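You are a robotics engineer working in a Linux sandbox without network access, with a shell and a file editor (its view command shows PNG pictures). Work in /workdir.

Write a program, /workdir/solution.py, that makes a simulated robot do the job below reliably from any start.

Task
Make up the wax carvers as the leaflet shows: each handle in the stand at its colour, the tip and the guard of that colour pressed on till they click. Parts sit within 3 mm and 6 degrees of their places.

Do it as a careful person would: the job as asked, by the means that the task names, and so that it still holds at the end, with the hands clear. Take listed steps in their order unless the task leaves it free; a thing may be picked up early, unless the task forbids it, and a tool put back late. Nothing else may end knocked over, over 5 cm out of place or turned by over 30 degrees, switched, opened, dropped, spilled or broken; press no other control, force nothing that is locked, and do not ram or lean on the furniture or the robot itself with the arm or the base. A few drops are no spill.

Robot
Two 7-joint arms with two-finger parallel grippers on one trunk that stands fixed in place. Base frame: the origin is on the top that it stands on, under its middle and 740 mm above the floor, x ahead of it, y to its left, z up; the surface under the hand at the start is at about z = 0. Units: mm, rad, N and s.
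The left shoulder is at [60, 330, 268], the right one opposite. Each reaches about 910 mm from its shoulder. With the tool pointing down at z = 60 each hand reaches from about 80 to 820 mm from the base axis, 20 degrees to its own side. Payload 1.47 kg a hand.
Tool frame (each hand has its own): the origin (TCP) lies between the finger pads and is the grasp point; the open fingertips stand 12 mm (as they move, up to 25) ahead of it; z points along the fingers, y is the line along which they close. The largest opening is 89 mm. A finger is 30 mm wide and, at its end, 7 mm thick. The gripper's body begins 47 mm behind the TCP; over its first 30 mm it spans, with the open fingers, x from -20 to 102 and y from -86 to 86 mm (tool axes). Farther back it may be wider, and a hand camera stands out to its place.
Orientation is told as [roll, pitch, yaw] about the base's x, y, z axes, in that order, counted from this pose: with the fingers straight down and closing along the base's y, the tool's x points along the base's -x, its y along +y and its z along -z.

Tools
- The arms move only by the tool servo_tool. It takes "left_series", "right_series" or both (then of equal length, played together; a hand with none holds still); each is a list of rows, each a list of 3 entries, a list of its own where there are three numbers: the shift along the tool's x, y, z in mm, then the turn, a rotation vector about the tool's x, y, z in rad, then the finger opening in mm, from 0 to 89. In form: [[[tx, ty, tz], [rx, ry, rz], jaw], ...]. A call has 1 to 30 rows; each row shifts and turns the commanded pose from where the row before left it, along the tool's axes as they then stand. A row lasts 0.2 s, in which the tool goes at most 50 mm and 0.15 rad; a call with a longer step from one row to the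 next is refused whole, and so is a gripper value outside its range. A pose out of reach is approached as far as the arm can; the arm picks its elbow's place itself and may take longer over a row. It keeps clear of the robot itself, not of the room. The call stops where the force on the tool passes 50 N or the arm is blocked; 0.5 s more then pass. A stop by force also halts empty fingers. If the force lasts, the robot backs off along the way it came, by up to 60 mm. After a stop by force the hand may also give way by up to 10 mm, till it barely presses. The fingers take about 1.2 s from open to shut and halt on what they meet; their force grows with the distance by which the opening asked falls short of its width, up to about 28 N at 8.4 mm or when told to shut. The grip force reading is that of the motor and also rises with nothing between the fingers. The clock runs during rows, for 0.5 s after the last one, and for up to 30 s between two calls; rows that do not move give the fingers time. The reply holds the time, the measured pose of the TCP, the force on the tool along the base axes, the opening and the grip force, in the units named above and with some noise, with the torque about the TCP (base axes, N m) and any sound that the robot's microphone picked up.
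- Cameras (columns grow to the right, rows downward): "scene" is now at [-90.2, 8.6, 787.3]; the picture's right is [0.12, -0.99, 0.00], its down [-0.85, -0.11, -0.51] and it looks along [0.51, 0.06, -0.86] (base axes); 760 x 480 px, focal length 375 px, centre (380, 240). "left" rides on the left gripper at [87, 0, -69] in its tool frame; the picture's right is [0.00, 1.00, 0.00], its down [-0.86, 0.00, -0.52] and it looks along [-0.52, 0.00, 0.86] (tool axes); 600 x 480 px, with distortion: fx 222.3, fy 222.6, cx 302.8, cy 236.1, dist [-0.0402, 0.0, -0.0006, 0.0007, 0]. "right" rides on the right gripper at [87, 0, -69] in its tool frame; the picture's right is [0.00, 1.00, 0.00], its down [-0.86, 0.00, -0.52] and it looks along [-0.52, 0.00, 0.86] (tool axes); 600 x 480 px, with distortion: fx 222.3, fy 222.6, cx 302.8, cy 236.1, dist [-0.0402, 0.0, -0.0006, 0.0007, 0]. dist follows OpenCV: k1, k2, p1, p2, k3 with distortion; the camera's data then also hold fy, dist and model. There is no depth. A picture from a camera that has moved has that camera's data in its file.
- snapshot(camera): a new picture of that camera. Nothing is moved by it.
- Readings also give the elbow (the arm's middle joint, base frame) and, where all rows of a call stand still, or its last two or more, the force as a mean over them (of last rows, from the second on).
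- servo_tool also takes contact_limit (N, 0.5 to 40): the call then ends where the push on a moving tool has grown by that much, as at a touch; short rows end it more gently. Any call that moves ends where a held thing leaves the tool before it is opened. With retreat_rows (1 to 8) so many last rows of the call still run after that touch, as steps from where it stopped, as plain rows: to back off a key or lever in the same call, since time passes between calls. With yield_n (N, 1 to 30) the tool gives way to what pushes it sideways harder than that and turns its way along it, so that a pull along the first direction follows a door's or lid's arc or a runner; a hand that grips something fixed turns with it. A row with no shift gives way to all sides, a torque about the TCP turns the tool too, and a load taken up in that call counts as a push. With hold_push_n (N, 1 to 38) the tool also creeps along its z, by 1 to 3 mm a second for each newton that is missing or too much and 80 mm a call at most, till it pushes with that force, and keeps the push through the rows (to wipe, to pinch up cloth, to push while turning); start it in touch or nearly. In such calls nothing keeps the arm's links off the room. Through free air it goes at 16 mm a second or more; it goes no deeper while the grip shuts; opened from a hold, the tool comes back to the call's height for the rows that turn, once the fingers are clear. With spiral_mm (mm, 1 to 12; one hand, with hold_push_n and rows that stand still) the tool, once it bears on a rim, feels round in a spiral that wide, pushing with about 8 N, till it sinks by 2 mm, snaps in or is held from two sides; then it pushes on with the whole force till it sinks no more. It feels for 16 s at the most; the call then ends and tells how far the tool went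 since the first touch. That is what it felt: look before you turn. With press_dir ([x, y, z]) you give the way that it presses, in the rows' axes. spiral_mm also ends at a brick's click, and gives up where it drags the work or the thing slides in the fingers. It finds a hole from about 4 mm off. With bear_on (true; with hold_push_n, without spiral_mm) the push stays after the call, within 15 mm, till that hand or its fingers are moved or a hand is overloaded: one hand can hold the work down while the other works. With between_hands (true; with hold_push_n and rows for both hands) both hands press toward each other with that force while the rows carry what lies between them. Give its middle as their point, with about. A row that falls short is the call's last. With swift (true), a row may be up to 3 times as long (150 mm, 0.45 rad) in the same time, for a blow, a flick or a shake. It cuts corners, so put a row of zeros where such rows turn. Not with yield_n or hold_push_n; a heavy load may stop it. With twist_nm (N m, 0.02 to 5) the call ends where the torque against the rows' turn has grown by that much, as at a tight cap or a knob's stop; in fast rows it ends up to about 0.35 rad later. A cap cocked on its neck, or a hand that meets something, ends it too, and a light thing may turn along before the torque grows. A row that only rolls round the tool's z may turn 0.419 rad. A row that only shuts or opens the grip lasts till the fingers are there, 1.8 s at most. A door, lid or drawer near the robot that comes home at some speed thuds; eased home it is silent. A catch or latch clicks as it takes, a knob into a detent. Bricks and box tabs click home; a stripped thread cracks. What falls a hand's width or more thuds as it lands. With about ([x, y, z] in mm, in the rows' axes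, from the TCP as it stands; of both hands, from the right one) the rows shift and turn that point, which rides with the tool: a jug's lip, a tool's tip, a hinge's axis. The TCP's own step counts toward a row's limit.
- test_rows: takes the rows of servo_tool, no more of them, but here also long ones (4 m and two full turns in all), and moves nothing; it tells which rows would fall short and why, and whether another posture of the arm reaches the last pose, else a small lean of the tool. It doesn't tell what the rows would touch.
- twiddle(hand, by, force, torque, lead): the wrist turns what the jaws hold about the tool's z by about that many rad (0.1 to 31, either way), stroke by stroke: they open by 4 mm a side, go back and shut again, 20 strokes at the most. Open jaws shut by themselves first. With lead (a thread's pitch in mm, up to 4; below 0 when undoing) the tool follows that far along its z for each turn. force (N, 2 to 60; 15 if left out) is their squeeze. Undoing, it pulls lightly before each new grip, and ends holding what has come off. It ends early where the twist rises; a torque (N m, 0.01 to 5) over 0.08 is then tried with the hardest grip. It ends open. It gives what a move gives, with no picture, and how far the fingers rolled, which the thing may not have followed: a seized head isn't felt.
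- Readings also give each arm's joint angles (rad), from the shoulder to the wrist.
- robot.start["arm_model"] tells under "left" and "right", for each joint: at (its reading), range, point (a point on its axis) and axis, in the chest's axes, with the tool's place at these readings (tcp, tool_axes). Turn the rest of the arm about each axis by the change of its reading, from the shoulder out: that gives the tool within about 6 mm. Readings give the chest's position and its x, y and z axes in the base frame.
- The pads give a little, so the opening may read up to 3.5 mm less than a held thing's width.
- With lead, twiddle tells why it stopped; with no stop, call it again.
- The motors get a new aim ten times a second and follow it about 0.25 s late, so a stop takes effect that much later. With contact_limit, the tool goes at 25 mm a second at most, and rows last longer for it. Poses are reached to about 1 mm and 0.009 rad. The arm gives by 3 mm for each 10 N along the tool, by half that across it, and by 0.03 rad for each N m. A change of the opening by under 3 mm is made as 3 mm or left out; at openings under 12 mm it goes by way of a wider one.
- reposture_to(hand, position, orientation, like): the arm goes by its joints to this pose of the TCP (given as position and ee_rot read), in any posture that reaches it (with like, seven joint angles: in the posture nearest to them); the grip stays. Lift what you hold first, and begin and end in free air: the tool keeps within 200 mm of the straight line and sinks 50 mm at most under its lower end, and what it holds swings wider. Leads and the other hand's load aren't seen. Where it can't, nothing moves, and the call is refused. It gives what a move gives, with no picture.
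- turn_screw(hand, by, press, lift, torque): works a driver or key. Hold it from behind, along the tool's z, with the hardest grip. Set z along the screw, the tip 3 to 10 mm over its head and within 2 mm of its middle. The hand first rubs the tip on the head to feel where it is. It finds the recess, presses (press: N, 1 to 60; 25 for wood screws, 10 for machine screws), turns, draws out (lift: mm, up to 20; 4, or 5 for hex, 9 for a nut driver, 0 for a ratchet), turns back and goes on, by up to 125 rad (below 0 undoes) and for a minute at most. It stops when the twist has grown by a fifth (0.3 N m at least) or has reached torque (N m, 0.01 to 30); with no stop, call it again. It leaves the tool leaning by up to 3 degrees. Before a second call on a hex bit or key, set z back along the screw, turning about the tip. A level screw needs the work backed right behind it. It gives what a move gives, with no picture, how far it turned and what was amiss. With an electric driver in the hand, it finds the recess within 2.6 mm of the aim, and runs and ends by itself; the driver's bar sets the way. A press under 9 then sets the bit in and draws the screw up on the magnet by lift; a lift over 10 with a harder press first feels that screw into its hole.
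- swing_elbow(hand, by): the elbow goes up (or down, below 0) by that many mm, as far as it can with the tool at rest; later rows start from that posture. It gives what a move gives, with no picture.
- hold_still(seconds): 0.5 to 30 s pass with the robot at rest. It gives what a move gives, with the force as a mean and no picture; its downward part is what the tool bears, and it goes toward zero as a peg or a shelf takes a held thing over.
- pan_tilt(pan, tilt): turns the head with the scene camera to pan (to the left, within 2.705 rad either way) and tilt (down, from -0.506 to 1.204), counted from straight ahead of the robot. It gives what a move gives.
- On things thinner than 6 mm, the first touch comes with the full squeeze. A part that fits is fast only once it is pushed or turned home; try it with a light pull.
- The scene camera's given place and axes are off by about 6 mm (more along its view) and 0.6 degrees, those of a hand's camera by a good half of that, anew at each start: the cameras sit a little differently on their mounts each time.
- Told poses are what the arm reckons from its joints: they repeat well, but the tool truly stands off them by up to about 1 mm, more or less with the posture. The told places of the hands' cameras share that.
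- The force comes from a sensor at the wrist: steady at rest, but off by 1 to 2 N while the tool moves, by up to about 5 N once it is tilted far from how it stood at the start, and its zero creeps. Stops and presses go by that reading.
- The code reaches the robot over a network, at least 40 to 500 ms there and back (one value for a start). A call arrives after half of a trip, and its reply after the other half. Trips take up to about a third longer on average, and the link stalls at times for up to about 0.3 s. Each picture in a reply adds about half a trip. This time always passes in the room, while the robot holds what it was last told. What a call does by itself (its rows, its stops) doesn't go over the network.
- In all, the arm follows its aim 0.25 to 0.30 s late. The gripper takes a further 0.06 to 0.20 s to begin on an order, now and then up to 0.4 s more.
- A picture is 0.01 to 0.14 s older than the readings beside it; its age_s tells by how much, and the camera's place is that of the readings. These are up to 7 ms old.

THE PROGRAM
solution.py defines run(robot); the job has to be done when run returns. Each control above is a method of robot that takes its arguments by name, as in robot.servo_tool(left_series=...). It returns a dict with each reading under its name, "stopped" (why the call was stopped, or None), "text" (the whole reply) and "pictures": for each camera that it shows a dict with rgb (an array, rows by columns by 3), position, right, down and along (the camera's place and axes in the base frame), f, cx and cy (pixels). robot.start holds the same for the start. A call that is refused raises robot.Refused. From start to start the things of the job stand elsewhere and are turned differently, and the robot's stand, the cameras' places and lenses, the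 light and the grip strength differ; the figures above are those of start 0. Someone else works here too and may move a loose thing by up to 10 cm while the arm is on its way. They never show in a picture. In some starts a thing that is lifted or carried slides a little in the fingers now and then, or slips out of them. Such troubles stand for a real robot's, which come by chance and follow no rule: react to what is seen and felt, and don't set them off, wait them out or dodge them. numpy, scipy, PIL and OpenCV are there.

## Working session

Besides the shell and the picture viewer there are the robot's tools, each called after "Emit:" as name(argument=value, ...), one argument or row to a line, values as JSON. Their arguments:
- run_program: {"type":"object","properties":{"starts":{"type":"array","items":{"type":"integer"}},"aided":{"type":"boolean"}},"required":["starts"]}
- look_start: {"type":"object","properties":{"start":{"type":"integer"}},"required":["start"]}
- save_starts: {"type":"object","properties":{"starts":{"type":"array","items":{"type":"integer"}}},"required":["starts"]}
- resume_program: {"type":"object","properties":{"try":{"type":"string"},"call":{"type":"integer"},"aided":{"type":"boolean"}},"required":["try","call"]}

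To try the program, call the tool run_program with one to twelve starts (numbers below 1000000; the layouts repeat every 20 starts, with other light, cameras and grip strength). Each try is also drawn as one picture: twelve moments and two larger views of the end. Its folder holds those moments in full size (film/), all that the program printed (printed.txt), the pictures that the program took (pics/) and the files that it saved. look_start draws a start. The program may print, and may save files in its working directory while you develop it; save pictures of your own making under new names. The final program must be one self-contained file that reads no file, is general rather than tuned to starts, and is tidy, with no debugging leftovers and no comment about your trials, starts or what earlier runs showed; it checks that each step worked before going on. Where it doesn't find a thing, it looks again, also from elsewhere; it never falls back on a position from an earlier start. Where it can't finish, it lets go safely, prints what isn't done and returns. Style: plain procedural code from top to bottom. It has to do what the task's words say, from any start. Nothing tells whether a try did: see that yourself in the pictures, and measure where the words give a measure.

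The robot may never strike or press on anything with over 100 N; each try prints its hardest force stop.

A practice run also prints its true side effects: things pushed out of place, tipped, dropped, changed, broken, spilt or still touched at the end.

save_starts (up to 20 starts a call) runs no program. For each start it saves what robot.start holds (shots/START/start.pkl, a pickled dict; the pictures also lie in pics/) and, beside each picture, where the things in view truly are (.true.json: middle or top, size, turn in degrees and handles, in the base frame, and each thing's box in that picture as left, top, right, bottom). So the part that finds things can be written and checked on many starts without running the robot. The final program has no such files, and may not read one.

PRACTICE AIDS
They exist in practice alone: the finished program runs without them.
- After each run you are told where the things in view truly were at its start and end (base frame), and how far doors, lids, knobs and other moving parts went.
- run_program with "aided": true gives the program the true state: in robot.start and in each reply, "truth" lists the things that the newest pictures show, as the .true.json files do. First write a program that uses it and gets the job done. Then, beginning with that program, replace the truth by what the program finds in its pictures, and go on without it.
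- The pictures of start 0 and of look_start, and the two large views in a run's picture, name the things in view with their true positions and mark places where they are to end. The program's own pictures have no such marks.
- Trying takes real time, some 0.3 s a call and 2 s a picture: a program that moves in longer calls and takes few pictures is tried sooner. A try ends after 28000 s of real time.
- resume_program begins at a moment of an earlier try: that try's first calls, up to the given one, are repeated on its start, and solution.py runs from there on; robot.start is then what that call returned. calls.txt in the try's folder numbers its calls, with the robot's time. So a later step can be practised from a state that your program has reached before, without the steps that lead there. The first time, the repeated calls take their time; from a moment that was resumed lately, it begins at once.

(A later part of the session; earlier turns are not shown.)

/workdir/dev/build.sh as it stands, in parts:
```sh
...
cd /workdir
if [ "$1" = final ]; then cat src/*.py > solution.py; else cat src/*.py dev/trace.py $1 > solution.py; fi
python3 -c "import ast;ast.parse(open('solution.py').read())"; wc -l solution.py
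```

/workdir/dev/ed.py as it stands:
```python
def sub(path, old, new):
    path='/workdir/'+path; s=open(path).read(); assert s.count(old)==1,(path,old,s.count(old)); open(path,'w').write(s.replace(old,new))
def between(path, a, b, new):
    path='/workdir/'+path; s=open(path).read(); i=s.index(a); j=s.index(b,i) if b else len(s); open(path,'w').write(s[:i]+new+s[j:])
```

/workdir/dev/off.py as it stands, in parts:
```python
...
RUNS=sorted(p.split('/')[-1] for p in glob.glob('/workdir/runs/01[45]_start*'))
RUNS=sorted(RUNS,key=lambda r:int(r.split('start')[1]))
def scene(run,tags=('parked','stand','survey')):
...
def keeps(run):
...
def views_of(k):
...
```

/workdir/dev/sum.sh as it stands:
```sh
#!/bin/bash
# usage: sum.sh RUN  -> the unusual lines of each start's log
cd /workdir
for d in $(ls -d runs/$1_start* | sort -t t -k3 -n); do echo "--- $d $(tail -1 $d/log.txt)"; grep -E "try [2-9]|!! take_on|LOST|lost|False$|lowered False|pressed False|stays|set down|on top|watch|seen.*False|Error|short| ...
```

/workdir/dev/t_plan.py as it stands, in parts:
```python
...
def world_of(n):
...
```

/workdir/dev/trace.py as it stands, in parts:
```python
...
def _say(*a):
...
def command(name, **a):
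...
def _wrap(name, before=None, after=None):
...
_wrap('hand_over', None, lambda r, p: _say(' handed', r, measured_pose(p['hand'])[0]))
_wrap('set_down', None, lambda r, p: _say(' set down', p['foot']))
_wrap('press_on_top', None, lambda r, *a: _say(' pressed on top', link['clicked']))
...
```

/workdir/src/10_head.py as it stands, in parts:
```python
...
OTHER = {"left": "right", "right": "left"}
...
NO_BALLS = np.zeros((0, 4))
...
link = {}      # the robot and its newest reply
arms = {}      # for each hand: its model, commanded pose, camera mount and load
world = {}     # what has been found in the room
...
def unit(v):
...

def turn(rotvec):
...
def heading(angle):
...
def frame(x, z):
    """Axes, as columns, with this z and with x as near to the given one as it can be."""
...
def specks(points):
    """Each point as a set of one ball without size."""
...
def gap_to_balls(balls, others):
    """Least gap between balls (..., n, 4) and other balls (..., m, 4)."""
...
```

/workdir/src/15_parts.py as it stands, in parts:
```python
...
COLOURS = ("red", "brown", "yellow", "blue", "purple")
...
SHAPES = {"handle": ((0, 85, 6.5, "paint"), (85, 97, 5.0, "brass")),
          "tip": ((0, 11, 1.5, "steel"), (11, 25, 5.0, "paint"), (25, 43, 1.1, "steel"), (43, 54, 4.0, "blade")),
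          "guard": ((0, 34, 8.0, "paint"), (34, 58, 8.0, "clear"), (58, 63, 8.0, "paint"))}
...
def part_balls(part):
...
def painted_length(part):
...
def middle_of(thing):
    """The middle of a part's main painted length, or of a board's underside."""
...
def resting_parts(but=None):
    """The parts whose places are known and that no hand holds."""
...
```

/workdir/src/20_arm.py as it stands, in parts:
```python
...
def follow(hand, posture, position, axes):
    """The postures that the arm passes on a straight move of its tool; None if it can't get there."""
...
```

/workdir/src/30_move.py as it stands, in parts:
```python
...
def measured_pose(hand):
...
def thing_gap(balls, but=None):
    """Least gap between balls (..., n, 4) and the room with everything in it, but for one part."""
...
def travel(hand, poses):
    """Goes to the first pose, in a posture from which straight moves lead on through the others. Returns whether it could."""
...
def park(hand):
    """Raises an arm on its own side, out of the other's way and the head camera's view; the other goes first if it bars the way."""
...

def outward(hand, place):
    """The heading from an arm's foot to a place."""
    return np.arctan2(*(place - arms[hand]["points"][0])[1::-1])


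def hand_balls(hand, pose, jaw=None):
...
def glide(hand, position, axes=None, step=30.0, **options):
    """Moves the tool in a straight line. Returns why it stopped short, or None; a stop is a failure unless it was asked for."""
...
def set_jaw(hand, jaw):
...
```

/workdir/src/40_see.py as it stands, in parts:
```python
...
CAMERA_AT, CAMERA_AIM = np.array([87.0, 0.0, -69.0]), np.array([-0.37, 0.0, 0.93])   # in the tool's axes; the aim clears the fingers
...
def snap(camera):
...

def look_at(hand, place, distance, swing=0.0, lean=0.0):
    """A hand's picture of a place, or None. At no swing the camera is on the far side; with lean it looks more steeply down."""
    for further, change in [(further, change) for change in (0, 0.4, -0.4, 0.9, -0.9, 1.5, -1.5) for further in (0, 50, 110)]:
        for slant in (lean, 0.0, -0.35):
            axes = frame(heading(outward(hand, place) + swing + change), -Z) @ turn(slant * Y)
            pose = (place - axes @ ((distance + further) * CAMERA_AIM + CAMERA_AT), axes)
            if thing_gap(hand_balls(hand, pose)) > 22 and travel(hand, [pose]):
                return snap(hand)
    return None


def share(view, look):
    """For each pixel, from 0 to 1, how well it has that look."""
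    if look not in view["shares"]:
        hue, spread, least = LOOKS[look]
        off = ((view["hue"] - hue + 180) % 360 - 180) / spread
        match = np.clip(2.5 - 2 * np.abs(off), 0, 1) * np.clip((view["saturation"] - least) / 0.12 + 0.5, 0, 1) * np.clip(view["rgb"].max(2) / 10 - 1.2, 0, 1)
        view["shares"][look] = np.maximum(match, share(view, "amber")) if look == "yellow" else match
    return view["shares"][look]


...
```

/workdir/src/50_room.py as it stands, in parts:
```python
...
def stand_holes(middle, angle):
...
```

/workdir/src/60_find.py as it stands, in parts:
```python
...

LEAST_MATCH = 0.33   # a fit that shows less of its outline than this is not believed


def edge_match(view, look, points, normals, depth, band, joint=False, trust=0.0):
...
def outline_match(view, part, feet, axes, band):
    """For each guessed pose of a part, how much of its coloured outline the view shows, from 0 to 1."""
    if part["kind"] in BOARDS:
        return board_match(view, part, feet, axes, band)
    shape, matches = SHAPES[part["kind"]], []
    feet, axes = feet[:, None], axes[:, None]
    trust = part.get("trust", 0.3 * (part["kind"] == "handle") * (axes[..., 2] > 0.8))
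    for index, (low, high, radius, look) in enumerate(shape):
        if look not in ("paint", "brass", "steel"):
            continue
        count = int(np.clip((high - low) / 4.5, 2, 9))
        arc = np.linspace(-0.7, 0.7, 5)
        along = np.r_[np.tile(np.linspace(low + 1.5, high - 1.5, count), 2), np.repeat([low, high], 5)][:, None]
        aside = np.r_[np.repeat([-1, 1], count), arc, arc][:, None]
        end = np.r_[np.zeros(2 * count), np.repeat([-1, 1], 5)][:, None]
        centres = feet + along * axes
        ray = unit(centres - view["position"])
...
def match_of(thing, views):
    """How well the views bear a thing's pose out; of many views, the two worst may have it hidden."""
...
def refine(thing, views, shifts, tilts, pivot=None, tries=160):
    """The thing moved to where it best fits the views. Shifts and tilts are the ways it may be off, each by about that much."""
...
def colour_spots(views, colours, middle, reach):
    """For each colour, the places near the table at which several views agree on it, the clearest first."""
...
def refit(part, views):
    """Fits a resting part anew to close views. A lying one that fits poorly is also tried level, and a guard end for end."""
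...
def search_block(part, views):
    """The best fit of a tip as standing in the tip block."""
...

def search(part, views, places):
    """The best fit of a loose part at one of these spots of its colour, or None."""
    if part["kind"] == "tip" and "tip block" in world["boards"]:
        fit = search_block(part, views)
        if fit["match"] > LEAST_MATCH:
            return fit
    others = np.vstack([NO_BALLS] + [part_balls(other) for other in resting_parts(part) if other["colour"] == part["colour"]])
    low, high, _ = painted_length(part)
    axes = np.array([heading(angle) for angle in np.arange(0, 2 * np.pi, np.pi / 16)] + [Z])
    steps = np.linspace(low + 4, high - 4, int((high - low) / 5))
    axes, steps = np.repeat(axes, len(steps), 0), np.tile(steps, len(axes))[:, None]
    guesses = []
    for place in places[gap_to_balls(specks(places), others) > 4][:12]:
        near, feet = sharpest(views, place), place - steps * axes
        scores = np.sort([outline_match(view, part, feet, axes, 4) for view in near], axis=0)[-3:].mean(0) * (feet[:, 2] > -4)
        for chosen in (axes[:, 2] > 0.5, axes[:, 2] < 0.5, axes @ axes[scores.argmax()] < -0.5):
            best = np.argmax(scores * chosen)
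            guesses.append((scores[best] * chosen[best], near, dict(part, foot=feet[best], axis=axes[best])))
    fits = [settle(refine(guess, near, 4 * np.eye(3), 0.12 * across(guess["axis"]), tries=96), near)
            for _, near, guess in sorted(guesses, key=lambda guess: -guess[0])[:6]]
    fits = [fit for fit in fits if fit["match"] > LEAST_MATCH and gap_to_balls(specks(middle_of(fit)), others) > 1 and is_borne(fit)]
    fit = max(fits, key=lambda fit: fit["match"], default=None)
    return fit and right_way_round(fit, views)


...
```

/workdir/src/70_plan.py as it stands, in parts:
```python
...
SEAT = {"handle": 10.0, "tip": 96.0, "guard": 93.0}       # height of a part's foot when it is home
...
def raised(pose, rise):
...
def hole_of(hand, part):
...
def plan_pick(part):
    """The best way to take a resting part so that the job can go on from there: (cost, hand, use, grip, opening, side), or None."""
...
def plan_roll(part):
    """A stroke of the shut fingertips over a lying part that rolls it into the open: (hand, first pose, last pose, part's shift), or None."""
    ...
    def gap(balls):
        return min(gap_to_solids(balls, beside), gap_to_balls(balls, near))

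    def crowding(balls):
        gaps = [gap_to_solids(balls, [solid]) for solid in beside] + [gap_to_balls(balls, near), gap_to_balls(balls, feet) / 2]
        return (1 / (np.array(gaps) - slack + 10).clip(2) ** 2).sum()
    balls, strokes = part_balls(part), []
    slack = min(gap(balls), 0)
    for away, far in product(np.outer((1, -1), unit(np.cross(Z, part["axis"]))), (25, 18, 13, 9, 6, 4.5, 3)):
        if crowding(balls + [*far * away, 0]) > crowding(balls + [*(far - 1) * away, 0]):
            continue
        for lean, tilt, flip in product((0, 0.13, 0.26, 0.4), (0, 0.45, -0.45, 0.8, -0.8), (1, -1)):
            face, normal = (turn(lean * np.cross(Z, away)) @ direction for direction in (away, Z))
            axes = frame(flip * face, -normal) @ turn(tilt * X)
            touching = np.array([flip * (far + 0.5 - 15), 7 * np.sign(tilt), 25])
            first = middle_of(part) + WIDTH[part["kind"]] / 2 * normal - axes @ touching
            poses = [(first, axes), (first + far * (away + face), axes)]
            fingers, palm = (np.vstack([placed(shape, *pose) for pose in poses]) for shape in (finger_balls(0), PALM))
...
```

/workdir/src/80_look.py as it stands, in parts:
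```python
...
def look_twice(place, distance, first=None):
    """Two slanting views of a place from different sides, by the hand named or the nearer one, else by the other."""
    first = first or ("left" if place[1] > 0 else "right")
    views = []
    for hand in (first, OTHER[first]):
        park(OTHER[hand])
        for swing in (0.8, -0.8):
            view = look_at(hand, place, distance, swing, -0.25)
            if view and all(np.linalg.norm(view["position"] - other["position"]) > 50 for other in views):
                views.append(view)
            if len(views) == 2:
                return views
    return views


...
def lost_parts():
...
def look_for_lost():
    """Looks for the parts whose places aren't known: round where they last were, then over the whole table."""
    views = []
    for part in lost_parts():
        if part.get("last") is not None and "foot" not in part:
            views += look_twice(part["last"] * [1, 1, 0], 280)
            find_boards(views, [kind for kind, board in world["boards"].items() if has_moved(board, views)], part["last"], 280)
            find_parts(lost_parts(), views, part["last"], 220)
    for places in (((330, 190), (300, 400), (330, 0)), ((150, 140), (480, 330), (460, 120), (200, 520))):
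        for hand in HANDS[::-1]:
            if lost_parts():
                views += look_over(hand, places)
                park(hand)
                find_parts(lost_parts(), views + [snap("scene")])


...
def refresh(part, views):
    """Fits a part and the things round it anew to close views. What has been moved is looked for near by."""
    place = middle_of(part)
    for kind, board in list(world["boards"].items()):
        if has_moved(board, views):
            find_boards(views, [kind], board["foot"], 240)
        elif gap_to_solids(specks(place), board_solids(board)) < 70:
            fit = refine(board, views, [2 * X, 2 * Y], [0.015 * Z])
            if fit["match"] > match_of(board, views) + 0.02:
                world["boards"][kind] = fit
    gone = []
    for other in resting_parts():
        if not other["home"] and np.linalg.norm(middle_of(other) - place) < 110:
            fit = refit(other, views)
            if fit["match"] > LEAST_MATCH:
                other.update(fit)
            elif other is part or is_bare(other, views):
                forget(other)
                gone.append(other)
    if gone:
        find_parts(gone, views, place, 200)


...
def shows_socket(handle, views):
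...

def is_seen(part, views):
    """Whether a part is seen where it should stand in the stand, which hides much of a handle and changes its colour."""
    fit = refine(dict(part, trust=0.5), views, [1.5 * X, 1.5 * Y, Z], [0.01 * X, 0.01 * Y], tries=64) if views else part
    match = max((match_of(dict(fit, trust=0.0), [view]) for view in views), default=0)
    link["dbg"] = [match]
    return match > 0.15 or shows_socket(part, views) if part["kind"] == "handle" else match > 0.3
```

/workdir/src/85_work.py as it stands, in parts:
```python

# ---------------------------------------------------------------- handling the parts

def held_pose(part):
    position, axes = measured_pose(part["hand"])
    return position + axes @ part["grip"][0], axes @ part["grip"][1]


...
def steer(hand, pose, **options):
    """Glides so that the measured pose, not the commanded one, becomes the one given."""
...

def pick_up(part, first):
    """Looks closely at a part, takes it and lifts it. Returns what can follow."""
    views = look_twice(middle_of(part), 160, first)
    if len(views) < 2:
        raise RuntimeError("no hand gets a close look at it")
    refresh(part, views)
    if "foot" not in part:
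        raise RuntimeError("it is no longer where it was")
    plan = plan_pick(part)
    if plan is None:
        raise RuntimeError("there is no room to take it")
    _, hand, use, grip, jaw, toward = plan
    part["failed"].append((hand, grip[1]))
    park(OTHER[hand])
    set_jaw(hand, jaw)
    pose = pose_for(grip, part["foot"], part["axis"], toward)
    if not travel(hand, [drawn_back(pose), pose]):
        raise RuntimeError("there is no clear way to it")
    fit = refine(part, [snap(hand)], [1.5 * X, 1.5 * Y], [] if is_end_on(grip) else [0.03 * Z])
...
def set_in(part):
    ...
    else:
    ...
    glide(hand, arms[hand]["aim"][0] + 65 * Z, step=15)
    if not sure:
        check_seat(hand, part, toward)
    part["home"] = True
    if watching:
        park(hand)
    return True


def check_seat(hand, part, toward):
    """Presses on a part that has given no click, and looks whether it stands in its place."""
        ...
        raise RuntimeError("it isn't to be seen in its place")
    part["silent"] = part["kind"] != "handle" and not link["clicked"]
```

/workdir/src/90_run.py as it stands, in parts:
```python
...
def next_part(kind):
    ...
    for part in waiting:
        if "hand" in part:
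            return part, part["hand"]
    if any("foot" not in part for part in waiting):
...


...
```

```bash
cd /workdir && python3 - <<'E'
exec(open('/workdir/dev/ed.py').read())
sub('src/70_plan.py','        if crowding(balls + [*far * away, 0]) > crowding(balls + [*(far - 1) * away, 0]):','        if np.diff([crowding(balls + [*share * far * away, 0]) for share in (0, 0.2, 0.9, 1)]).max() >= 0:')
sub('src/70_plan.py','(25, 18, 13, 9, 6, 4.5, 3)):\n        if np.diff([crowding(balls + [*share * far * away, 0]) for share in','(25, 18, 13, 9, 6, 4.5, 3)):\n        if np.diff([crowding(balls + [*way * far * away, 0]) for way in')
between('src/85_work.py','def pick_up(part, first):','    _, hand, use, grip, jaw, toward = plan','''def roll_clear(part):
    """Rolls a lying part some way from what it lies against. Returns whether there was a way to do that."""
    stroke = plan_roll(part) if part["axis"][2] < 0.5 else None
    if stroke is None:
        return False
    hand, first, last, shift = stroke
    park(OTHER[hand])
    set_jaw(hand, 0)
    if not travel(hand, [raised(first, 50), first, last]):
        return False
    steer(hand, raised(first, 8), step=6, contact_limit=5)
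    if steer(hand, raised(first, -3), step=1, contact_limit=3) and measured_pose(hand)[0][2] < first[0][2] + 2.5:
        glide(hand, arms[hand]["aim"][0] + last[0] - first[0], step=2, hold_push_n=4)
        command("hold_still", seconds=0.5)
        arms[hand]["aim"] = measured_pose(hand)
        part["foot"] = part["foot"] + shift
    glide(hand, arms[hand]["aim"][0] + 8 * Z, step=2)
    glide(hand, arms[hand]["aim"][0] + 45 * Z)
    return True


def pick_up(part, first):
    """Looks closely at a part, rolls it clear if need be, takes it and lifts it. Returns what can follow."""
    for rolls in range(MOST_ROLLS + 1):
        views = look_twice(middle_of(part), 160, first)
        if len(views) < 2:
            raise RuntimeError("no hand gets a close look at it")
        refresh(part, views)
        if "foot" not in part:
            raise RuntimeError("it is no longer where it was")
        plan = plan_pick(part)
        if plan and plan[0] < AWKWARD or rolls == MOST_ROLLS or not roll_clear(part):
            break
    if plan is None:
        raise RuntimeError("there is no room to take it")
''')
sub('src/85_work.py','handling the parts\n','handling the parts\n\nAWKWARD = 14.0   # the cost of a grip from which it is better to roll the part clear first\nMOST_ROLLS = 5\n\n')
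sub('dev/trace.py',"_wrap('set_down',","_wrap('roll_clear', lambda p: (_say(' rolling', p['foot']), link.update(pushes=[])), lambda r, p: _say(' rolled', r, p['foot'], link.pop('pushes')[-8:]))\n_wrap('set_down',")
sub('dev/t_drop.py',"o[0]>13","o[0]>14")
E
head -12 src/85_work.py; cat > dev/x5.py <<'E'
__name__='x'
exec(open('/workdir/dev/t_plan.py').read())
world_of('26')
for k in('handle','tip'):
    for c in COLOURS: world['parts'][k,c].update(foot=hole_of('left',world['parts'][k,c])+SEAT[k]*Z,axis=Z)
p=world['parts']['guard','red']
for _ in range(5):
    o=plan_pick(p); print(o and o[:3])
    if o and o[0]<14: break
    r=plan_roll(p); print(r)
    if r is None: break
    p['foot']=p['foot']+r[3]
E
python3 dev/x5.py; cat dev/build.sh
```

```text
# ---------------------------------------------------------------- handling the parts

AWKWARD = 14.0   # the cost of a grip from which it is better to roll the part clear first
MOST_ROLLS = 5


def held_pose(part):
    position, axes = measured_pose(part["hand"])
    return position + axes @ part["grip"][0], axes @ part["grip"][1]

None
('right', (array([ 198.48, -333.7 ,   37.64]), array([[ 0.96, -0.06, -0.26],
       [-0.06, -1.  ,  0.02],
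       [-0.26,  0.  , -0.97]])), (array([ 216.14, -334.8 ,   35.33]), array([[ 0.96, -0.06, -0.26],
       [-0.06, -1.  ,  0.02],
       [-0.26,  0.  , -0.97]])), array([ 8.98, -0.56, -0.  ]))
(np.float64(14.95491588778179), 'left', 'move')
('left', (array([ 203.67, -334.02,   40.16]), array([[ 1.  , -0.06,  0.  ],
       [-0.06, -1.  ,  0.  ],
       [ 0.  ,  0.  , -1.  ]])), (array([ 212.65, -334.58,   40.16]), array([[ 1.  , -0.06,  0.  ],
       [-0.06, -1.  ,  0.  ],
       [ 0.  ,  0.  , -1.  ]])), array([ 4.49, -0.28, -0.  ]))
(np.float64(13.741270130214335), 'left', 'move')
#!/bin/bash
cd /workdir
if [ "$1" = final ]; then cat src/*.py > solution.py; else cat src/*.py dev/trace.py $1 > solution.py; fi
python3 -c "import ast;ast.parse(open('solution.py').read())"; wc -l solution.py
```

```bash
cd /workdir && python3 - <<'E'
exec(open('/workdir/dev/ed.py').read())
between('src/40_see.py','def look_at(','def share(view, look):','''def look_at(hand, place, distance, swing=0.0, lean=0.0, unlike=()):
    """A hand's picture of a place, from another side than the views named; or None.

    At no swing the camera is on the far side; with lean it looks more steeply down.
    """
    for change, further, slant in product((0, 0.4, -0.4, 0.9, -0.9, 1.5, -1.5, 2.2, -2.2, 3.1), (0, 50, 110), (lean, 0.0, -0.35)):
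        axes = frame(heading(outward(hand, place) + swing + change), -Z) @ turn(slant * Y)
        pose = (place - axes @ ((distance + further) * CAMERA_AIM + CAMERA_AT), axes)
        differs = all(unit(place - view["position"]) @ axes @ CAMERA_AIM < 0.94 for view in unlike)
        if differs and thing_gap(hand_balls(hand, pose)) > 22 and travel(hand, [pose]):
            return snap(hand)
    return None


''')
between('src/80_look.py','        for swing in (0.8, -0.8):\n            view = look_at','            if len(views) == 2:','''        for swing in (0.8, -0.8):
            view = look_at(hand, place, distance, swing, -0.25, views)
            if view is None:
                break
            views.append(view)
''')
between('src/60_find.py','def search(part, views, places):','    low, high, _ = painted_length(part)','''def search(part, views, places):
    """The best fit of a loose part at one of these spots of its colour, or None. A tip that was never lifted is looked for in its block first."""
    in_block = [search_block(part, views)] if part["kind"] == "tip" and "tip block" in world["boards"] else []
    in_block = [fit for fit in in_block if fit["match"] > LEAST_MATCH]
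    if in_block and "grip" not in part:
        return in_block[0]
    others = np.vstack([NO_BALLS] + [part_balls(other) for other in resting_parts(part)
                                     if other["colour"] == part["colour"] or other["home"] or other["match"] > GOOD_MATCH])
''')
sub('src/60_find.py','places[gap_to_balls(specks(places), others) > 4][:12]','places[gap_to_balls(specks(places), others) > 3][:12]')
sub('src/60_find.py','''    fit = max(fits, key=lambda fit: fit["match"], default=None)
    return fit and''','''    fit = max(fits + in_block, key=lambda fit: fit["match"], default=None)
    return fit and''')
sub('src/60_find.py','is not believed\n','is not believed\nGOOD_MATCH = 0.44    # one that shows more leaves no doubt\n')
sub('src/80_look.py','''            fit = refit(other, views)
''','''            fit = refit(other, views)
            if other is part and LEAST_MATCH < fit["match"] < GOOD_MATCH:
                afresh = search(part, views, colour_spots(views, [part["colour"]], place, 50)[part["colour"]])
                fit = afresh if afresh and afresh["match"] > fit["match"] + 0.05 else fit
''')
sub('src/80_look.py','''    """Looks for the parts whose places aren't known: round where they last were, then over the whole table."""
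    views = []
    for part in lost_parts():
''','''    """Looks for the parts whose places aren't known: in the stand, round where they last were, then over the whole table."""
    views = []
    for part in lost_parts():
        seated = dict(part, foot=hole_of("left", part) + SEAT[part["kind"]] * Z, axis=Z)
        if "grip" in part and np.linalg.norm((part["last"] - seated["foot"])[:2]) < 25 and is_seen(seated, look_twice(middle_of(seated), 180)):
            part.update(seated, unpressed=True)
''')
sub('src/90_run.py','''    if "hand" in part:
        use =''','''    if part.pop("unpressed", False):
        link["clicked"] = False
        return check_seat("left" if part["foot"][1] > 0 else "right", part, X)
    if "hand" in part:
        use =''')
between('src/85_work.py','    if not sure:\n        check_seat','    if watching:','''    if sure:
        part["home"] = True
    else:
        check_seat(hand, part, toward)
''')
sub('src/85_work.py','''    part["silent"] = part["kind"] != "handle" and not link["clicked"]''','''    part.update(home=True, silent=part["kind"] != "handle" and not link["clicked"])''')
E
sed -n '/^def check_seat/,$p' src/85_work.py; sed -n '/^def press_on_top/,/^def set_in/p' src/85_work.py
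```

```text
def check_seat(hand, part, toward):
    """Presses on a part that has given no click, and looks whether it stands in its place."""
    for _ in range(3):
        if part["kind"] != "handle" and not link["clicked"]:
            press_on_top(hand, part, toward)
    view = snap(hand)
    if not (part["kind"] == "handle" and shows_socket(part, [view])) and not is_seen(part, [view] + look_twice(middle_of(part), 200, hand)):
        forget(part)
        raise RuntimeError("it isn't to be seen in its place")
    part.update(home=True, silent=part["kind"] != "handle" and not link["clicked"])
def press_on_top(hand, part, toward):
    """Presses a guard by its dome or a tip by its collar with the fingertips, for they slide between the pads under a hard push."""
    height, wide, narrow = {"guard": (63, 0, 0), "tip": (25, OPENINGS["tip"][0], 6)}[part["kind"]]
    top = hole_of(hand, part) + (SEAT[part["kind"]] + height) * Z
    set_jaw(hand, wide)
    for pitch in (0, 12, -12, 25, -25):
        pose = pose_for(grip_at(pitch, 0, 25, 11.5 * np.sign(pitch)), top, Z, toward)
        if travel(hand, [raised(pose, 45), pose]):
            steer(hand, raised(pose, 12), step=5, contact_limit=5)
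            set_jaw(hand, narrow)
            if steer(hand, raised(pose, -5), step=1.5, contact_limit=5):
                press_home(hand)
            set_jaw(hand, wide)
            steer(hand, raised(pose, 50), step=15)
            return


def set_in(part):
```

```bash
cd /workdir && python3 - <<'E'
exec(open('/workdir/dev/ed.py').read())
sub('src/90_run.py','''    if part.pop("unpressed", False):
        link["clicked"] = False
        return check_seat("left" if part["foot"][1] > 0 else "right", part, X)
''','''    if part.pop("unpressed", False):
        hand, link["clicked"] = nearer_hand(part["foot"]), False
        park(OTHER[hand])
        return check_seat(hand, part, X)
''')
sub('src/80_look.py','''first = first or ("left" if place[1] > 0 else "right")''','''first = first or nearer_hand(place)''')
sub('src/30_move.py','''def outward(hand, place):''','''def nearer_hand(place):
    return "left" if place[1] > 0 else "right"


def outward(hand, place):''')
E
cat > dev/x6.py <<'E'
exec(open('/workdir/dev/off.py').read())
for run in RUNS[:12]:
    D,V,T=scene(run,('parked','stand'))
    V=[v for v in V if v['tag']=='stand']
    H=stand_holes(world['stand']['middle'],world['stand']['angle'])
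    out=[]
    for k in SHAPES:
        for c,i in dict(yellow=0,blue=1,red=2,purple=3,brown=4).items():
            p=dict(kind=k,colour=c,foot=H[i]*[1,1,0]+SEAT[k]*Z,axis=Z)
            for vs in (V[1:3],V[5:7]):
                r=is_seen(p,vs); out.append(f"{100*link['dbg'][0]:.0f}"+'!'*int(r))
        out.append('|')
    print(run,len(V),' '.join(out))
E
python3 dev/x6.py
```

```text
014_start20 8 3 0 0 0 1 2 3 0 8 4 | 29 10 17 15 10 9 12 11 17 13 | 1 0 0 0 1 2 5 0 0 0 |
014_start21 8 0 2 0 1 2 2 1 0 11 3! | 14 22 11 7 10 9 20 7 27 31! | 0 5 0 0 3 2 5 0 1 9 |
014_start22 8 1 0 0 1 1 2 3 0 7 6 | 23 21 14 6 9 10 9 10 30! 6 | 0 4 0 0 0 5 7 0 3 0 |
014_start23 8 0 0 0 3 4 1 1 0 7 4 | 15 21 6 15 10 10 9 9 19 22 | 0 1 0 8 4 0 0 0 0 0 |
015_start24 8 0 0 0 1 2 2 4 0 5 4 | 7 21 12 15 10 6 6 14 25 7 | 0 0 0 1 4 0 0 0 2 0 |
015_start25 8 3 1 0 5! 1 7 1 0 6 5! | 48! 27 14 16 11 10 19 14 28 40! | 7 3 0 0 0 4 0 0 2 9 |
015_start26 8 0 0 0 0 4 3 0 0 9 5! | 14 30 11 11 13 14 12 11 33! 32! | 0 0 0 0 5 5 0 0 4 2 |
014_start27 8 0 0 0 0 2 3 0 0 8 3 | 16 20 5 13 8 9 8 12 8 7 | 0 0 0 0 2 5 5 0 0 0 |
014_start28 8 0 0 0 0 2 5 4 0 7 6 | 15 27 14 7 10 10 11 7 34! 20 | 5 1 0 0 0 5 5 0 4 7 |
014_start29 8 6 10 0 0 5 2 0 0 5 5 | 28 17 7 5 11 9 22 9 23 25 | 1 2 0 0 4 4 0 0 0 0 |
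015_start30 8 0 0 0 1 2 4 4 0 10 4 | 16 28 20 15 9 10 13 12 16 5 | 0 0 0 0 0 5 7 0 2 0 |
015_start31 8 0 2 2 0 0 3 3 0 7 6 | 27 17 19 7 11 10 18 14 14 30 | 1 1 0 0 0 4 7 0 2 3 |
```

```bash
cd /workdir && python3 - <<'E'
exec(open('/workdir/dev/ed.py').read())
sub('src/60_find.py','''        if look not in ("paint", "brass", "steel"):''','''        if look not in part.get("looks", ("paint", "brass", "steel")):''')
between('src/80_look.py','def is_seen(part, views):',None,'''def is_seen(part, views):
    """Whether a part is seen where it should stand in the stand, which hides much of a handle and changes its colour."""
    guess = dict(part, trust=0.5, looks=("paint", "brass"))
    fit = refine(guess, views, [1.5 * X, 1.5 * Y, Z], [0.01 * X, 0.01 * Y], tries=64) if views else guess
    match = max((match_of(dict(fit, trust=0.0), [view]) for view in views), default=0)
    link["dbg"] = [match]
    return match > (0.15 if part["kind"] == "handle" else 0.25)
''')
E
python3 dev/x6.py
cat > dev/v9.py <<'E'
exec(open('/workdir/dev/off.py').read())
for run in sorted(r.split('/')[-1] for r in glob.glob('/workdir/runs/018_*')+glob.glob('/workdir/runs/019_*')+glob.glob('/workdir/runs/02[25]_*')):
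    out=[]
    for k in keeps(run):
        if k['tag']=='seen':
            V=views_of(k); p=k['part']; r=is_seen(p,V)
            out.append(p['kind'][0]+p['colour'][:2]+f":{100*link['dbg'][0]:.0f}"+('s' if p['kind']=='handle' and shows_socket(p,V) else '')+f'/{len(V)}')
    print(run,' '.join(out))
E
python3 dev/v9.py
```

```text
014_start20 8 3 0 0 0 1 2 3 0 8 4 | 1 0 0 0 0 0 0 0 0 0 | 1 0 0 0 1 2 5 0 0 0 |
014_start21 8 0 2 0 1 2 2 1 0 11 3 | 0 13 0 0 0 0 0 0 0 12 | 0 5 0 0 3 2 5 0 1 9 |
014_start22 8 1 0 0 1 1 2 3 0 7 6 | 3 13 0 0 0 0 0 0 25 0 | 0 4 0 0 0 5 7 0 3 0 |
014_start23 8 0 0 0 3 4 1 1 0 7 4 | 0 4 0 0 0 0 0 0 0 0 | 0 1 0 8 4 0 0 0 0 0 |
015_start24 8 0 0 0 1 2 2 4 0 5 4 | 0 0 0 0 0 0 0 0 0 0 | 0 0 0 1 4 0 0 0 2 0 |
015_start25 8 3 1 0 5 1 7 1 0 6 5 | 56! 9 0 0 0 0 0 0 0 11 | 7 3 0 0 0 4 0 0 2 9 |
015_start26 8 0 0 0 0 4 3 0 0 9 5 | 0 0 0 0 0 0 0 0 26! 7 | 0 0 0 0 5 5 0 0 4 2 |
014_start27 8 0 0 0 0 2 3 0 0 8 3 | 0 0 0 0 0 0 0 0 0 0 | 0 0 0 0 2 5 5 0 0 0 |
014_start28 8 0 0 0 0 2 5 4 0 7 6 | 1 6 0 0 0 0 0 0 38! 0 | 5 1 0 0 0 5 5 0 4 7 |
014_start29 8 6 10 0 0 5 2 0 0 5 5 | 0 0 0 0 0 0 0 0 0 0 | 1 2 0 0 4 4 0 0 0 0 |
015_start30 8 0 0 0 1 2 4 4 0 10 4 | 3 0 0 0 0 0 0 0 0 0 | 0 0 0 0 0 5 7 0 2 0 |
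015_start31 8 0 2 2 0 0 3 3 0 7 6 | 0 0 0 0 0 0 0 0 0 0 | 1 1 0 0 0 4 7 0 2 3 |
018_start14 tre:66/3 tbr:74/3 tye:42/3 tbl:71/3 tpu:70/3 gre:53/3 gbl:54/3 gpu:50/3 gye:46/3 gbr:53/3 gre:50/2 gbr:51/2 gye:43/2 gbl:52/2 gpu:47/2
018_start5 tbr:75/3 tye:45/3 tbl:73/3 tpu:68/3 gre:53/3 gbr:55/3 gye:45/3 gbl:53/3 gpu:52/3 gre:49/2 gbr:53/2 gye:39/2 gbl:54/2 gpu:46/2
019_start40 gre:50/2 gbr:50/2 gye:40/2 gbl:51/2 gpu:47/2
019_start41 gre:55/2 gbr:55/2 gye:43/2 gbl:56/2 gpu:50/2
019_start43 gre:55/2 gbr:58/2 gye:50/2 gbl:54/2 gpu:54/2
019_start44 gbr:52/2 gye:45/2 gbl:53/2 gpu:48/2 gbr:52/2 gye:44/2 gbl:53/2 gpu:48/2
019_start46 gre:50/2 hbr:30s/2 gye:38/2 hbl:20s/2 hpu:25s/2 gre:51/2 hbr:31/2 gye:39/2 hbl:19s/2 hpu:24s/2
019_start48 gre:52/2 gbr:54/2 gye:45/2 gbl:54/2 gpu:51/2
019_start49 gre:53/2 gbr:55/2 gye:42/2 hbl:19s/2 hpu:26s/2 gre:53/2 gbr:52/2 gye:41/2 hbl:16s/2 hpu:26s/2
022_start43 gre:55/2 gbr:59/2 gye:49/2 gbl:53/2 gpu:53/2
022_start44 gre:51/2 gbr:52/2 gye:42/2 gbl:54/2 gpu:47/2
022_start46 gre:50/2 gbr:52/2 gye:39/2 hbl:21s/2 hpu:29s/2 gre:51/2 gbr:54/2 gye:39/2 hbl:23s/2 hpu:30s/2
022_start49 gre:53/2 gbr:54/2 gye:41/2 hbl:17s/2 hpu:22s/2 gre:54/2 gbr:54/2 gye:41/2 hbl:17s/2 hpu:24s/2
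022_start50 gre:55/2 tbr:67/2 gye:44/2 gbl:57/2 gpu:51/2 gre:56/2 tbr:65/2 gye:46/2 gbl:58/2 gpu:52/2
022_start52 gre:51/2 gbr:52/2 gye:43/2 gbl:54/2 gpu:48/2
025_start46 gre:50/2 gbr:53/2 gye:37/2 hpu:25s/2 gre:50/2 gbr:54/2 gye:38/2 hpu:25s/2
025_start49 hre:22s/2 hbr:35s/2 gye:41/2 hbl:17s/2 hre:23s/2 hbr:33s/2 gye:41/2 hbl:17s/2
025_start53 hre:21s/2 hbr:29s/2 gye:52/2 gbl:56/2 gpu:53/2 hre:16s/2 hbr:28s/2 gye:51/2 gbl:57/2 gpu:52/2
025_start55 tbr:71/3 gre:53/2 gbr:56/2 hye:30s/2 gbl:55/2 gre:53/2 gbr:56/2 hye:31s/2 gbl:55/2
```

```bash
cd /workdir && python3 - <<'E'
exec(open('/workdir/dev/ed.py').read())
sub('src/80_look.py','(0.15 if part["kind"] == "handle" else 0.25)','(0.13 if part["kind"] == "handle" else 0.3)')
E
dev/build.sh
```

```text
1957 solution.py
```

Emit:
run_program(
  starts=[66,69,73,75,76,77],
)

```text
start 66: the program ran to its end; ended at 1182 s after 663 calls; force stops 0; side effects: none; picture: runs/027_start66/film.png
truly, at the start (base frame, mm): needle carver handle middle [205.0, 221.0, 23.0], turned -113.0 degrees; spoon carver handle middle [248.0, 320.0, 23.0], turned -113.0 degrees; ball carver handle middle [191.0, 188.0, 23.0], turned -113.0 degrees; hook carver handle middle [234.0, 288.0, 23.0], turned -113.0 degrees; loop carver handle middle [219.0, 254.0, 23.0], turned -113.0 degrees; needle tip middle [159.0, -284.0, 36.0], turned -92.0 degrees; tip guard middle [307.0, -190.0, 8.0], turned 111.0 degrees; spoon tip middle [156.0, -364.0, 36.0], turned -92.0 degrees; tip guard middle [344.0, -307.0, 8.0], turned 33.0 degrees; ball tip middle [161.0, -204.0, 34.0], turned -92.0 degrees; tip guard middle [186.0, -318.0, 8.0], turned -3.0 degrees; hook tip middle [157.0, -324.0, 36.0], turned -92.0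 degrees; tip guard middle [286.0, -396.0, 8.0], turned -23.0 degrees; loop tip middle [160.0, -244.0, 36.0], turned -92.0 degrees; tip guard middle [279.0, -109.0, 8.0], turned -159.0 degrees; carver set leaflet middle [462.0, -9.0, 133.0], turned -93.0 degrees
truly, at the end (base frame, mm): needle carver handle middle [145.0, 96.0, 59.0], turned 12.0 degrees; spoon carver handle middle [145.0, 48.0, 59.0], turned -3.0 degrees; ball carver handle middle [145.0, 0.0, 59.0], turned -168.0 degrees; hook carver handle middle [145.0, -48.0, 59.0], turned -5.0 degrees; loop carver handle middle [145.0, -96.0, 59.0], turned 12.0 degrees; needle tip middle [145.0, 97.0, 123.0], turned -122.0 degrees; tip guard middle [145.0, 96.0, 125.0], turned -90.0 degrees; spoon tip middle [145.0, 48.0, 123.0], turned -92.0 degrees; tip guard middle [145.0, 48.0, 125.0], turned -89.0 degrees; ball tip middle [145.0, 0.0, 121.0], turned -166.0 degrees; tip guard middle [145.0, 0.0, 125.0], turned 113.0 degrees; hook tip middle [145.0, -48.0, 123.0], turned -94.0 degrees; tip guard middle [145.0, -48.0, 125.0], turned 67.0 degrees; loop tip middle [145.0, -96.0, 123.0], turned -2.0 degrees; tip guard middle [144.0, -96.0, 125.0], turned -90.0 degrees
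setback with the brown tip: the fingers met something on the way to it
all five carvers are made up

start 69: the program ran to its end; ended at 971 s after 610 calls; force stops 0; side effects: none; picture: runs/027_start69/film.png
truly, at the start (base frame, mm): needle carver handle middle [306.0, 172.0, 23.0], turned -95.0 degrees; spoon carver handle middle [315.0, 279.0, 23.0], turned -95.0 degrees; ball carver handle middle [302.0, 136.0, 23.0], turned -95.0 degrees; hook carver handle middle [312.0, 244.0, 23.0], turned -95.0 degrees; loop carver handle middle [309.0, 207.0, 23.0], turned -95.0 degrees; needle tip middle [152.0, -255.0, 36.0], turned -85.0 degrees; tip guard middle [381.0, -236.0, 8.0], turned 127.0 degrees; spoon tip middle [159.0, -335.0, 36.0], turned -85.0 degrees; tip guard middle [389.0, -312.0, 8.0], turned 126.0 degrees; ball tip middle [145.0, -175.0, 34.0], turned -85.0 degrees; tip guard middle [260.0, -284.0, 20.0], turned 9.0 degrees; hook tip middle [156.0, -295.0, 36.0], turned -85.0 degrees; tip guard middle [319.0, -423.0, 8.0], turned -58.0 degrees; loop tip middle [149.0, -215.0, 36.0], turned -85.0 degrees; tip guard middle [359.0, -152.0, 8.0], turned -97.0 degrees; carver set leaflet middle [503.0, 80.0, 133.0], turned -85.0 degrees
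truly, at the end (base frame, mm): needle carver handle middle [195.0, 96.0, 59.0], turned 12.0 degrees; spoon carver handle middle [195.0, 48.0, 59.0], turned -7.0 degrees; ball carver handle middle [195.0, 0.0, 59.0], turned 1.0 degrees; hook carver handle middle [195.0, -47.0, 59.0], turned -11.0 degrees; loop carver handle middle [195.0, -96.0, 59.0], turned -12.0 degrees; needle tip middle [195.0, 96.0, 123.0], turned -173.0 degrees; tip guard middle [195.0, 96.0, 125.0], turned 159.0 degrees; spoon tip middle [194.0, 48.0, 123.0], turned -84.0 degrees; tip guard middle [195.0, 48.0, 125.0], turned 90.0 degrees; ball tip middle [195.0, 0.0, 122.0], turned 80.0 degrees; tip guard middle [195.0, 0.0, 125.0], turned -90.0 degrees; hook tip middle [195.0, -48.0, 123.0], turned -101.0 degrees; tip guard middle [195.0, -47.0, 125.0], turned -89.0 degrees; loop tip middle [195.0, -96.0, 123.0], turned -11.0 degrees; tip guard middle [195.0, -96.0, 125.0], turned 90.0 degrees
setback with the brown guard: the fingers didn't get hold of it
all five carvers are made up

start 73: the program ran to its end; ended at 906 s after 600 calls; force stops 0; side effects: none; picture: runs/027_start73/film.png
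truly, at the start (base frame, mm): needle carver handle middle [377.0, 248.0, 23.0], turned -119.0 degrees; spoon carver handle middle [429.0, 343.0, 23.0], turned -119.0 degrees; ball carver handle middle [360.0, 217.0, 23.0], turned -119.0 degrees; hook carver handle middle [412.0, 312.0, 23.0], turned -119.0 degrees; loop carver handle middle [394.0, 280.0, 23.0], turned -119.0 degrees; needle tip middle [257.0, -275.0, 36.0], turned -128.0 degrees; tip guard middle [392.0, -199.0, 20.0], turned 144.0 degrees; spoon tip middle [208.0, -338.0, 36.0], turned -128.0 degrees; tip guard middle [495.0, -222.0, 8.0], turned 54.0 degrees; ball tip middle [306.0, -211.0, 34.0], turned -128.0 degrees; tip guard middle [404.0, -289.0, 19.0], turned -96.0 degrees; hook tip middle [233.0, -306.0, 36.0], turned -128.0 degrees; tip guard middle [455.0, -303.0, 15.0], turned 74.0 degrees; loop tip middle [282.0, -243.0, 36.0], turned -128.0 degrees; tip guard middle [486.0, -36.0, 8.0], turned 25.0 degrees; guard board middle [404.0, -269.0, 14.0], turned -74.0 degrees
truly, at the end (base frame, mm): needle carver handle middle [295.0, 146.0, 59.0], turned 11.0 degrees; spoon carver handle middle [295.0, 99.0, 59.0], turned 10.0 degrees; ball carver handle middle [295.0, 50.0, 59.0], turned 12.0 degrees; hook carver handle middle [295.0, 2.0, 59.0], turned 11.0 degrees; loop carver handle middle [295.0, -46.0, 59.0], turned 11.0 degrees; tip guard middle [295.0, 146.0, 125.0], turned 113.0 degrees; spoon tip middle [294.0, 99.0, 124.0], turned -37.0 degrees; tip guard middle [295.0, 99.0, 125.0], turned -89.0 degrees; ball tip middle [295.0, 50.0, 121.0], turned -173.0 degrees; tip guard middle [295.0, 50.0, 125.0], turned 21.0 degrees; hook tip middle [295.0, 2.0, 123.0], turned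 -9.0 degrees; tip guard middle [295.0, 2.0, 125.0], turned -113.0 degrees; loop tip middle [295.0, -46.0, 124.0], turned -159.0 degrees; tip guard middle [295.0, -46.0, 125.0], turned 90.0 degrees
setback with the red guard: the right arm was stopped (right hand): the held thing left the tool; the commanded pose is now the measured one
all five carvers are made up

start 75: the program ran to its end; ended at 1111 s after 572 calls; force stops 0; side effects: none; picture: runs/027_start75/film.png
truly, at the start (base frame, mm): needle carver handle middle [343.0, 293.0, 23.0], turned -82.0 degrees; spoon carver handle middle [329.0, 399.0, 23.0], turned -82.0 degrees; ball carver handle middle [348.0, 257.0, 23.0], turned -82.0 degrees; hook carver handle middle [333.0, 365.0, 23.0], turned -82.0 degrees; loop carver handle middle [338.0, 328.0, 23.0], turned -82.0 degrees; needle tip middle [215.0, -264.0, 36.0], turned -86.0 degrees; tip guard middle [383.0, -134.0, 8.0], turned 64.0 degrees; spoon tip middle [221.0, -344.0, 36.0], turned -86.0 degrees; tip guard middle [470.0, -238.0, 8.0], turned -16.0 degrees; ball tip middle [210.0, -184.0, 34.0], turned -86.0 degrees; tip guard middle [311.0, -240.0, 8.0], turned 135.0 degrees; hook tip middle [218.0, -304.0, 36.0], turned -86.0 degrees; tip guard middle [492.0, -316.0, 8.0], turned 55.0 degrees; loop tip middle [212.0, -224.0, 36.0], turned -86.0 degrees; tip guard middle [428.0, -106.0, 8.0], turned -39.0 degrees; carver set leaflet middle [609.0, 107.0, 133.0], turned -88.0 degrees
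truly, at the end (base frame, mm): needle carver handle middle [295.0, 146.0, 59.0], turned 11.0 degrees; spoon carver handle middle [295.0, 98.0, 59.0], turned 10.0 degrees; ball carver handle middle [295.0, 50.0, 59.0], turned 9.0 degrees; hook carver handle middle [295.0, 2.0, 59.0], turned 10.0 degrees; loop carver handle middle [295.0, -46.0, 59.0], turned -7.0 degrees; tip guard middle [295.0, 146.0, 125.0], turned -126.0 degrees; spoon tip middle [295.0, 98.0, 123.0], turned -13.0 degrees; tip guard middle [295.0, 98.0, 125.0], turned -89.0 degrees; ball tip middle [294.0, 50.0, 122.0], turned -162.0 degrees; tip guard middle [295.0, 50.0, 125.0], turned 112.0 degrees; hook tip middle [295.0, 2.0, 123.0], turned 5.0 degrees; tip guard middle [295.0, 2.0, 125.0], turned -89.0 degrees; tip guard middle [295.0, -46.0, 125.0], turned 69.0 degrees
all five carvers are made up

start 76: the program ran to its end; ended at 1100 s after 595 calls; force stops 0; side effects: none; picture: runs/027_start76/film.png
truly, at the start (base frame, mm): needle carver handle middle [282.0, 191.0, 23.0], turned -57.0 degrees; spoon carver handle middle [224.0, 282.0, 23.0], turned -57.0 degrees; ball carver handle middle [302.0, 161.0, 23.0], turned -57.0 degrees; hook carver handle middle [243.0, 252.0, 23.0], turned -57.0 degrees; loop carver handle middle [263.0, 222.0, 23.0], turned -57.0 degrees; needle tip middle [194.0, -362.0, 36.0], turned -87.0 degrees; tip guard middle [266.0, -86.0, 8.0], turned 96.0 degrees; spoon tip middle [198.0, -442.0, 36.0], turned -87.0 degrees; tip guard middle [361.0, -383.0, 8.0], turned 84.0 degrees; ball tip middle [190.0, -282.0, 34.0], turned -87.0 degrees; tip guard middle [240.0, -173.0, 8.0], turned -168.0 degrees; hook tip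 middle [196.0, -402.0, 36.0], turned -87.0 degrees; tip guard middle [265.0, -279.0, 44.0], turned -103.0 degrees; loop tip middle [192.0, -322.0, 36.0], turned -87.0 degrees; tip guard middle [350.0, -141.0, 8.0], turned 8.0 degrees; carver set leaflet middle [493.0, -50.0, 133.0], turned -93.0 degrees
truly, at the end (base frame, mm): needle carver handle middle [195.0, 46.0, 59.0], turned 12.0 degrees; spoon carver handle middle [195.0, -2.0, 59.0], turned -10.0 degrees; ball carver handle middle [195.0, -50.0, 59.0], turned 8.0 degrees; hook carver handle middle [195.0, -98.0, 59.0], turned -11.0 degrees; loop carver handle middle [195.0, -146.0, 59.0], turned -7.0 degrees; needle tip middle [195.0, 47.0, 123.0], turned -11.0 degrees; tip guard middle [196.0, 47.0, 125.0], turned 158.0 degrees; spoon tip middle [195.0, -2.0, 123.0], turned -43.0 degrees; tip guard middle [195.0, -2.0, 125.0], turned 99.0 degrees; ball tip middle [195.0, -50.0, 122.0], turned 16.0 degrees; tip guard middle [246.0, -171.0, 8.0], turned -169.0 degrees; hook tip middle [195.0, -98.0, 123.0], turned -11.0 degrees; tip guard middle [195.0, -98.0, 125.0], turned -117.0 degrees; loop tip middle [194.0, -146.0, 123.0], turned -57.0 degrees; tip guard middle [195.0, -146.0, 125.0], turned 20.0 degrees
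setback with the red guard: there is no room to take it
setback with the red guard: there is no room to take it
setback with the red guard: there is no room to take it
setback with the red guard: there is no room to take it
setback with the red guard: there is no room to take it
not done: the red guard

start 77: the program ran to its end; ended at 987 s after 636 calls; force stops 0; side effects: none; picture: runs/027_start77/film.png
truly, at the start (base frame, mm): needle carver handle middle [305.0, 314.0, 23.0], turned -104.0 degrees; spoon carver handle middle [331.0, 418.0, 23.0], turned -104.0 degrees; ball carver handle middle [296.0, 279.0, 23.0], turned -104.0 degrees; hook carver handle middle [322.0, 384.0, 23.0], turned -104.0 degrees; loop carver handle middle [313.0, 349.0, 23.0], turned -104.0 degrees; needle tip middle [189.0, -195.0, 36.0], turned -58.0 degrees; tip guard middle [481.0, -191.0, 8.0], turned 145.0 degrees; spoon tip middle [231.0, -263.0, 36.0], turned -58.0 degrees; tip guard middle [468.0, -249.0, 8.0], turned 61.0 degrees; ball tip middle [147.0, -127.0, 34.0], turned -58.0 degrees; tip guard middle [444.0, -242.0, 8.0], turned -31.0 degrees; hook tip middle [210.0, -229.0, 36.0], turned -58.0 degrees; tip guard middle [432.0, -350.0, 8.0], turned -23.0 degrees; loop tip middle [168.0, -161.0, 36.0], turned -58.0 degrees; tip guard middle [463.0, -94.0, 8.0], turned 113.0 degrees; carver set leaflet middle [577.0, 53.0, 133.0], turned -84.0 degrees
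truly, at the end (base frame, mm): needle carver handle middle [295.0, 146.0, 59.0], turned 4.0 degrees; spoon carver handle middle [295.0, 98.0, 59.0], turned -10.0 degrees; ball carver handle middle [295.0, 50.0, 59.0], turned 5.0 degrees; hook carver handle middle [295.0, 2.0, 59.0], turned -11.0 degrees; loop carver handle middle [295.0, -46.0, 59.0], turned 11.0 degrees; tip guard middle [295.0, 146.0, 125.0], turned 112.0 degrees; spoon tip middle [294.0, 98.0, 124.0], turned 16.0 degrees; tip guard middle [295.0, 98.0, 125.0], turned -113.0 degrees; ball tip middle [295.0, 50.0, 122.0], turned 1.0 degrees; tip guard middle [295.0, 50.0, 125.0], turned -69.0 degrees; hook tip middle [296.0, 2.0, 123.0], turned 2.0 degrees; tip guard middle [295.0, 2.0, 125.0], turned -22.0 degrees; loop tip middle [295.0, -46.0, 123.0], turned 32.0 degrees; tip guard middle [295.0, -46.0, 125.0], turned -67.0 degrees
all five carvers are made up
```

```bash
cd /workdir && dev/sum.sh 027 200 30; grep -n -A14 "rolling" runs/027_start66/log.txt | cut -c1-220 | head -60
```

```text
--- runs/027_start66 [1182] cpu 122.17480526
[502]   !! take_on the fingers met something on the way to it
[565] == the brown tip try 2 left
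[1089]  set down [ 346.7 -290.7    8.3]
[1089] == the red guard try 2 right
--- runs/027_start69 [971] cpu 101.964694451
[709]   !! take_on the fingers didn't get hold of it
[899] == the brown guard try 2 right
--- runs/027_start73 [906] cpu 90.253529947
[758]  set down [ 488.9 -302.5    7.7]
[758] == the blue guard try 2 right
[835]     repos right {} [ 446.7 -276.7   98.7] F [ 0.  -0.2  0.4] w 36.7 heard: thud | stopped (right hand): the held thing left the tool
[835]   !! reposture the right arm was stopped (right hand): the held thing left the tool; the commanded pose is now the measured one
[835]   !! set_down the right arm was stopped (right hand): the held thing left the tool; the commanded pose is now the measured one
[835]   !! take_on the right arm was stopped (right hand): the held thing left the tool; the commanded pose is now the measured one
[838]  LOST ['the red guard']
[841] == the red guard try 2 right
--- runs/027_start75 [1110] cpu 88.55182706
--- runs/027_start76 [1100] cpu 102.004807067
[940]  set down [301.2  -5.5   7.8]
[940] == the brown guard try 2 right
[1036]   !! take_on there is no room to take it
[1041] == the red guard try 2 None
[1047]   !! take_on there is no room to take it
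[1052] == the red guard try 3 None
[1061]   !! take_on there is no room to take it
[1066] == the red guard try 4 None
[1071]   !! take_on there is no room to take it
[1074] == the red guard try 5 None
[1080]   !! take_on there is no room to take it
--- runs/027_start77 [987] cpu 101.688569987
[674]  set down [ 572.1 -297.8    7.9]
[674] == the brown guard try 2 right
[767]  set down [379.4 -36.4   8. ]
[767] == the yellow guard try 2 left
[856]  set down [ 489.2 -284.     7.9]
[922] == the purple guard try 2 right
136:[994]  rolling [ 186.  -350.3    8. ]
137-[1012]     servo right {'contact_limit': 3} [ 197.7 -338.4   37.9] F [0.1 0.7 1.2] w 0.0 stopped in row 12 (right hand): contact
138-[1014]     servo right {'hold_push_n': 4} [ 215.3 -338.3   35.8] F [ 0.5 -0.3  3.5] w 0.0 
139-[1018]  rolled True [ 195.  -350.6    8. ] [(298.6, 0), (90.8, 0), (49.2, 1), (37.9, 1), (35.8, 4), (35.8, 4), (43.0, 0), (88.1, 0)]
140-[1034]  refresh [ 191.2 -350.1    8. ] [0.07, 1.0, 0.0] 0.61 
141:[1034]  rolling [ 191.2 -350.1    8. ]
142-[1046]     servo left {'contact_limit': 3} [ 201.5 -334.1   39.3] F [0.6 0.7 0.3] w 0.0 stopped in row 12 (left hand): contact
143-[1048]     servo left {'hold_push_n': 4} [ 214.1 -335.6   39.2] F [ 1.4 -0.5  2.2] w 0.0 
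144-[1052]  rolled True [ 197.2 -350.5    8. ] [(87.8, -1), (91.0, -1), (49.6, 0), (39.3, 0), (39.2, 2), (498.6, 0), (44.2, -1), (89.3, -1)]
145-[1057]  refresh [ 197.7 -350.1    8. ] [0.06, 1.0, 0.0] 0.6 
146-[1076]  picked left move foot [ 0.  31.5 16.4] pitch -0.0 w 62.9
147-[1086]     servo left {'contact_limit': 3} [ 359.9 -319.3   24.7] F [0.8 0.3 0.1] w 62.9 stopped in row 8 (left hand): contact
148-[1089]  set down [ 346.7 -290.7    8.3]
149-[1089] == the red guard try 2 right
150-[1106]  refresh [ 344.9 -291.6    8. ] [0.43, -0.9, 0.0] 0.59 
151-[1120]  picked right pass foot [-12.    0.   18.1] pitch 90.0 w 14.8
152-[1135]  held right foot [-12.    0.   18.1] pitch 90.0 -> foot [-12.9   0.3  18.1] pitch 89.2 0.59 
153-[1144]  handed True [269.8   7.  157.3]
154-[1151]  slide left True [0.0, 0.0, 0.52] foot [ 0.3  0.  56. ] pitch -0.1 
155-[1160]  lowered True foot [-0.5  0.2 95.4] click False
```

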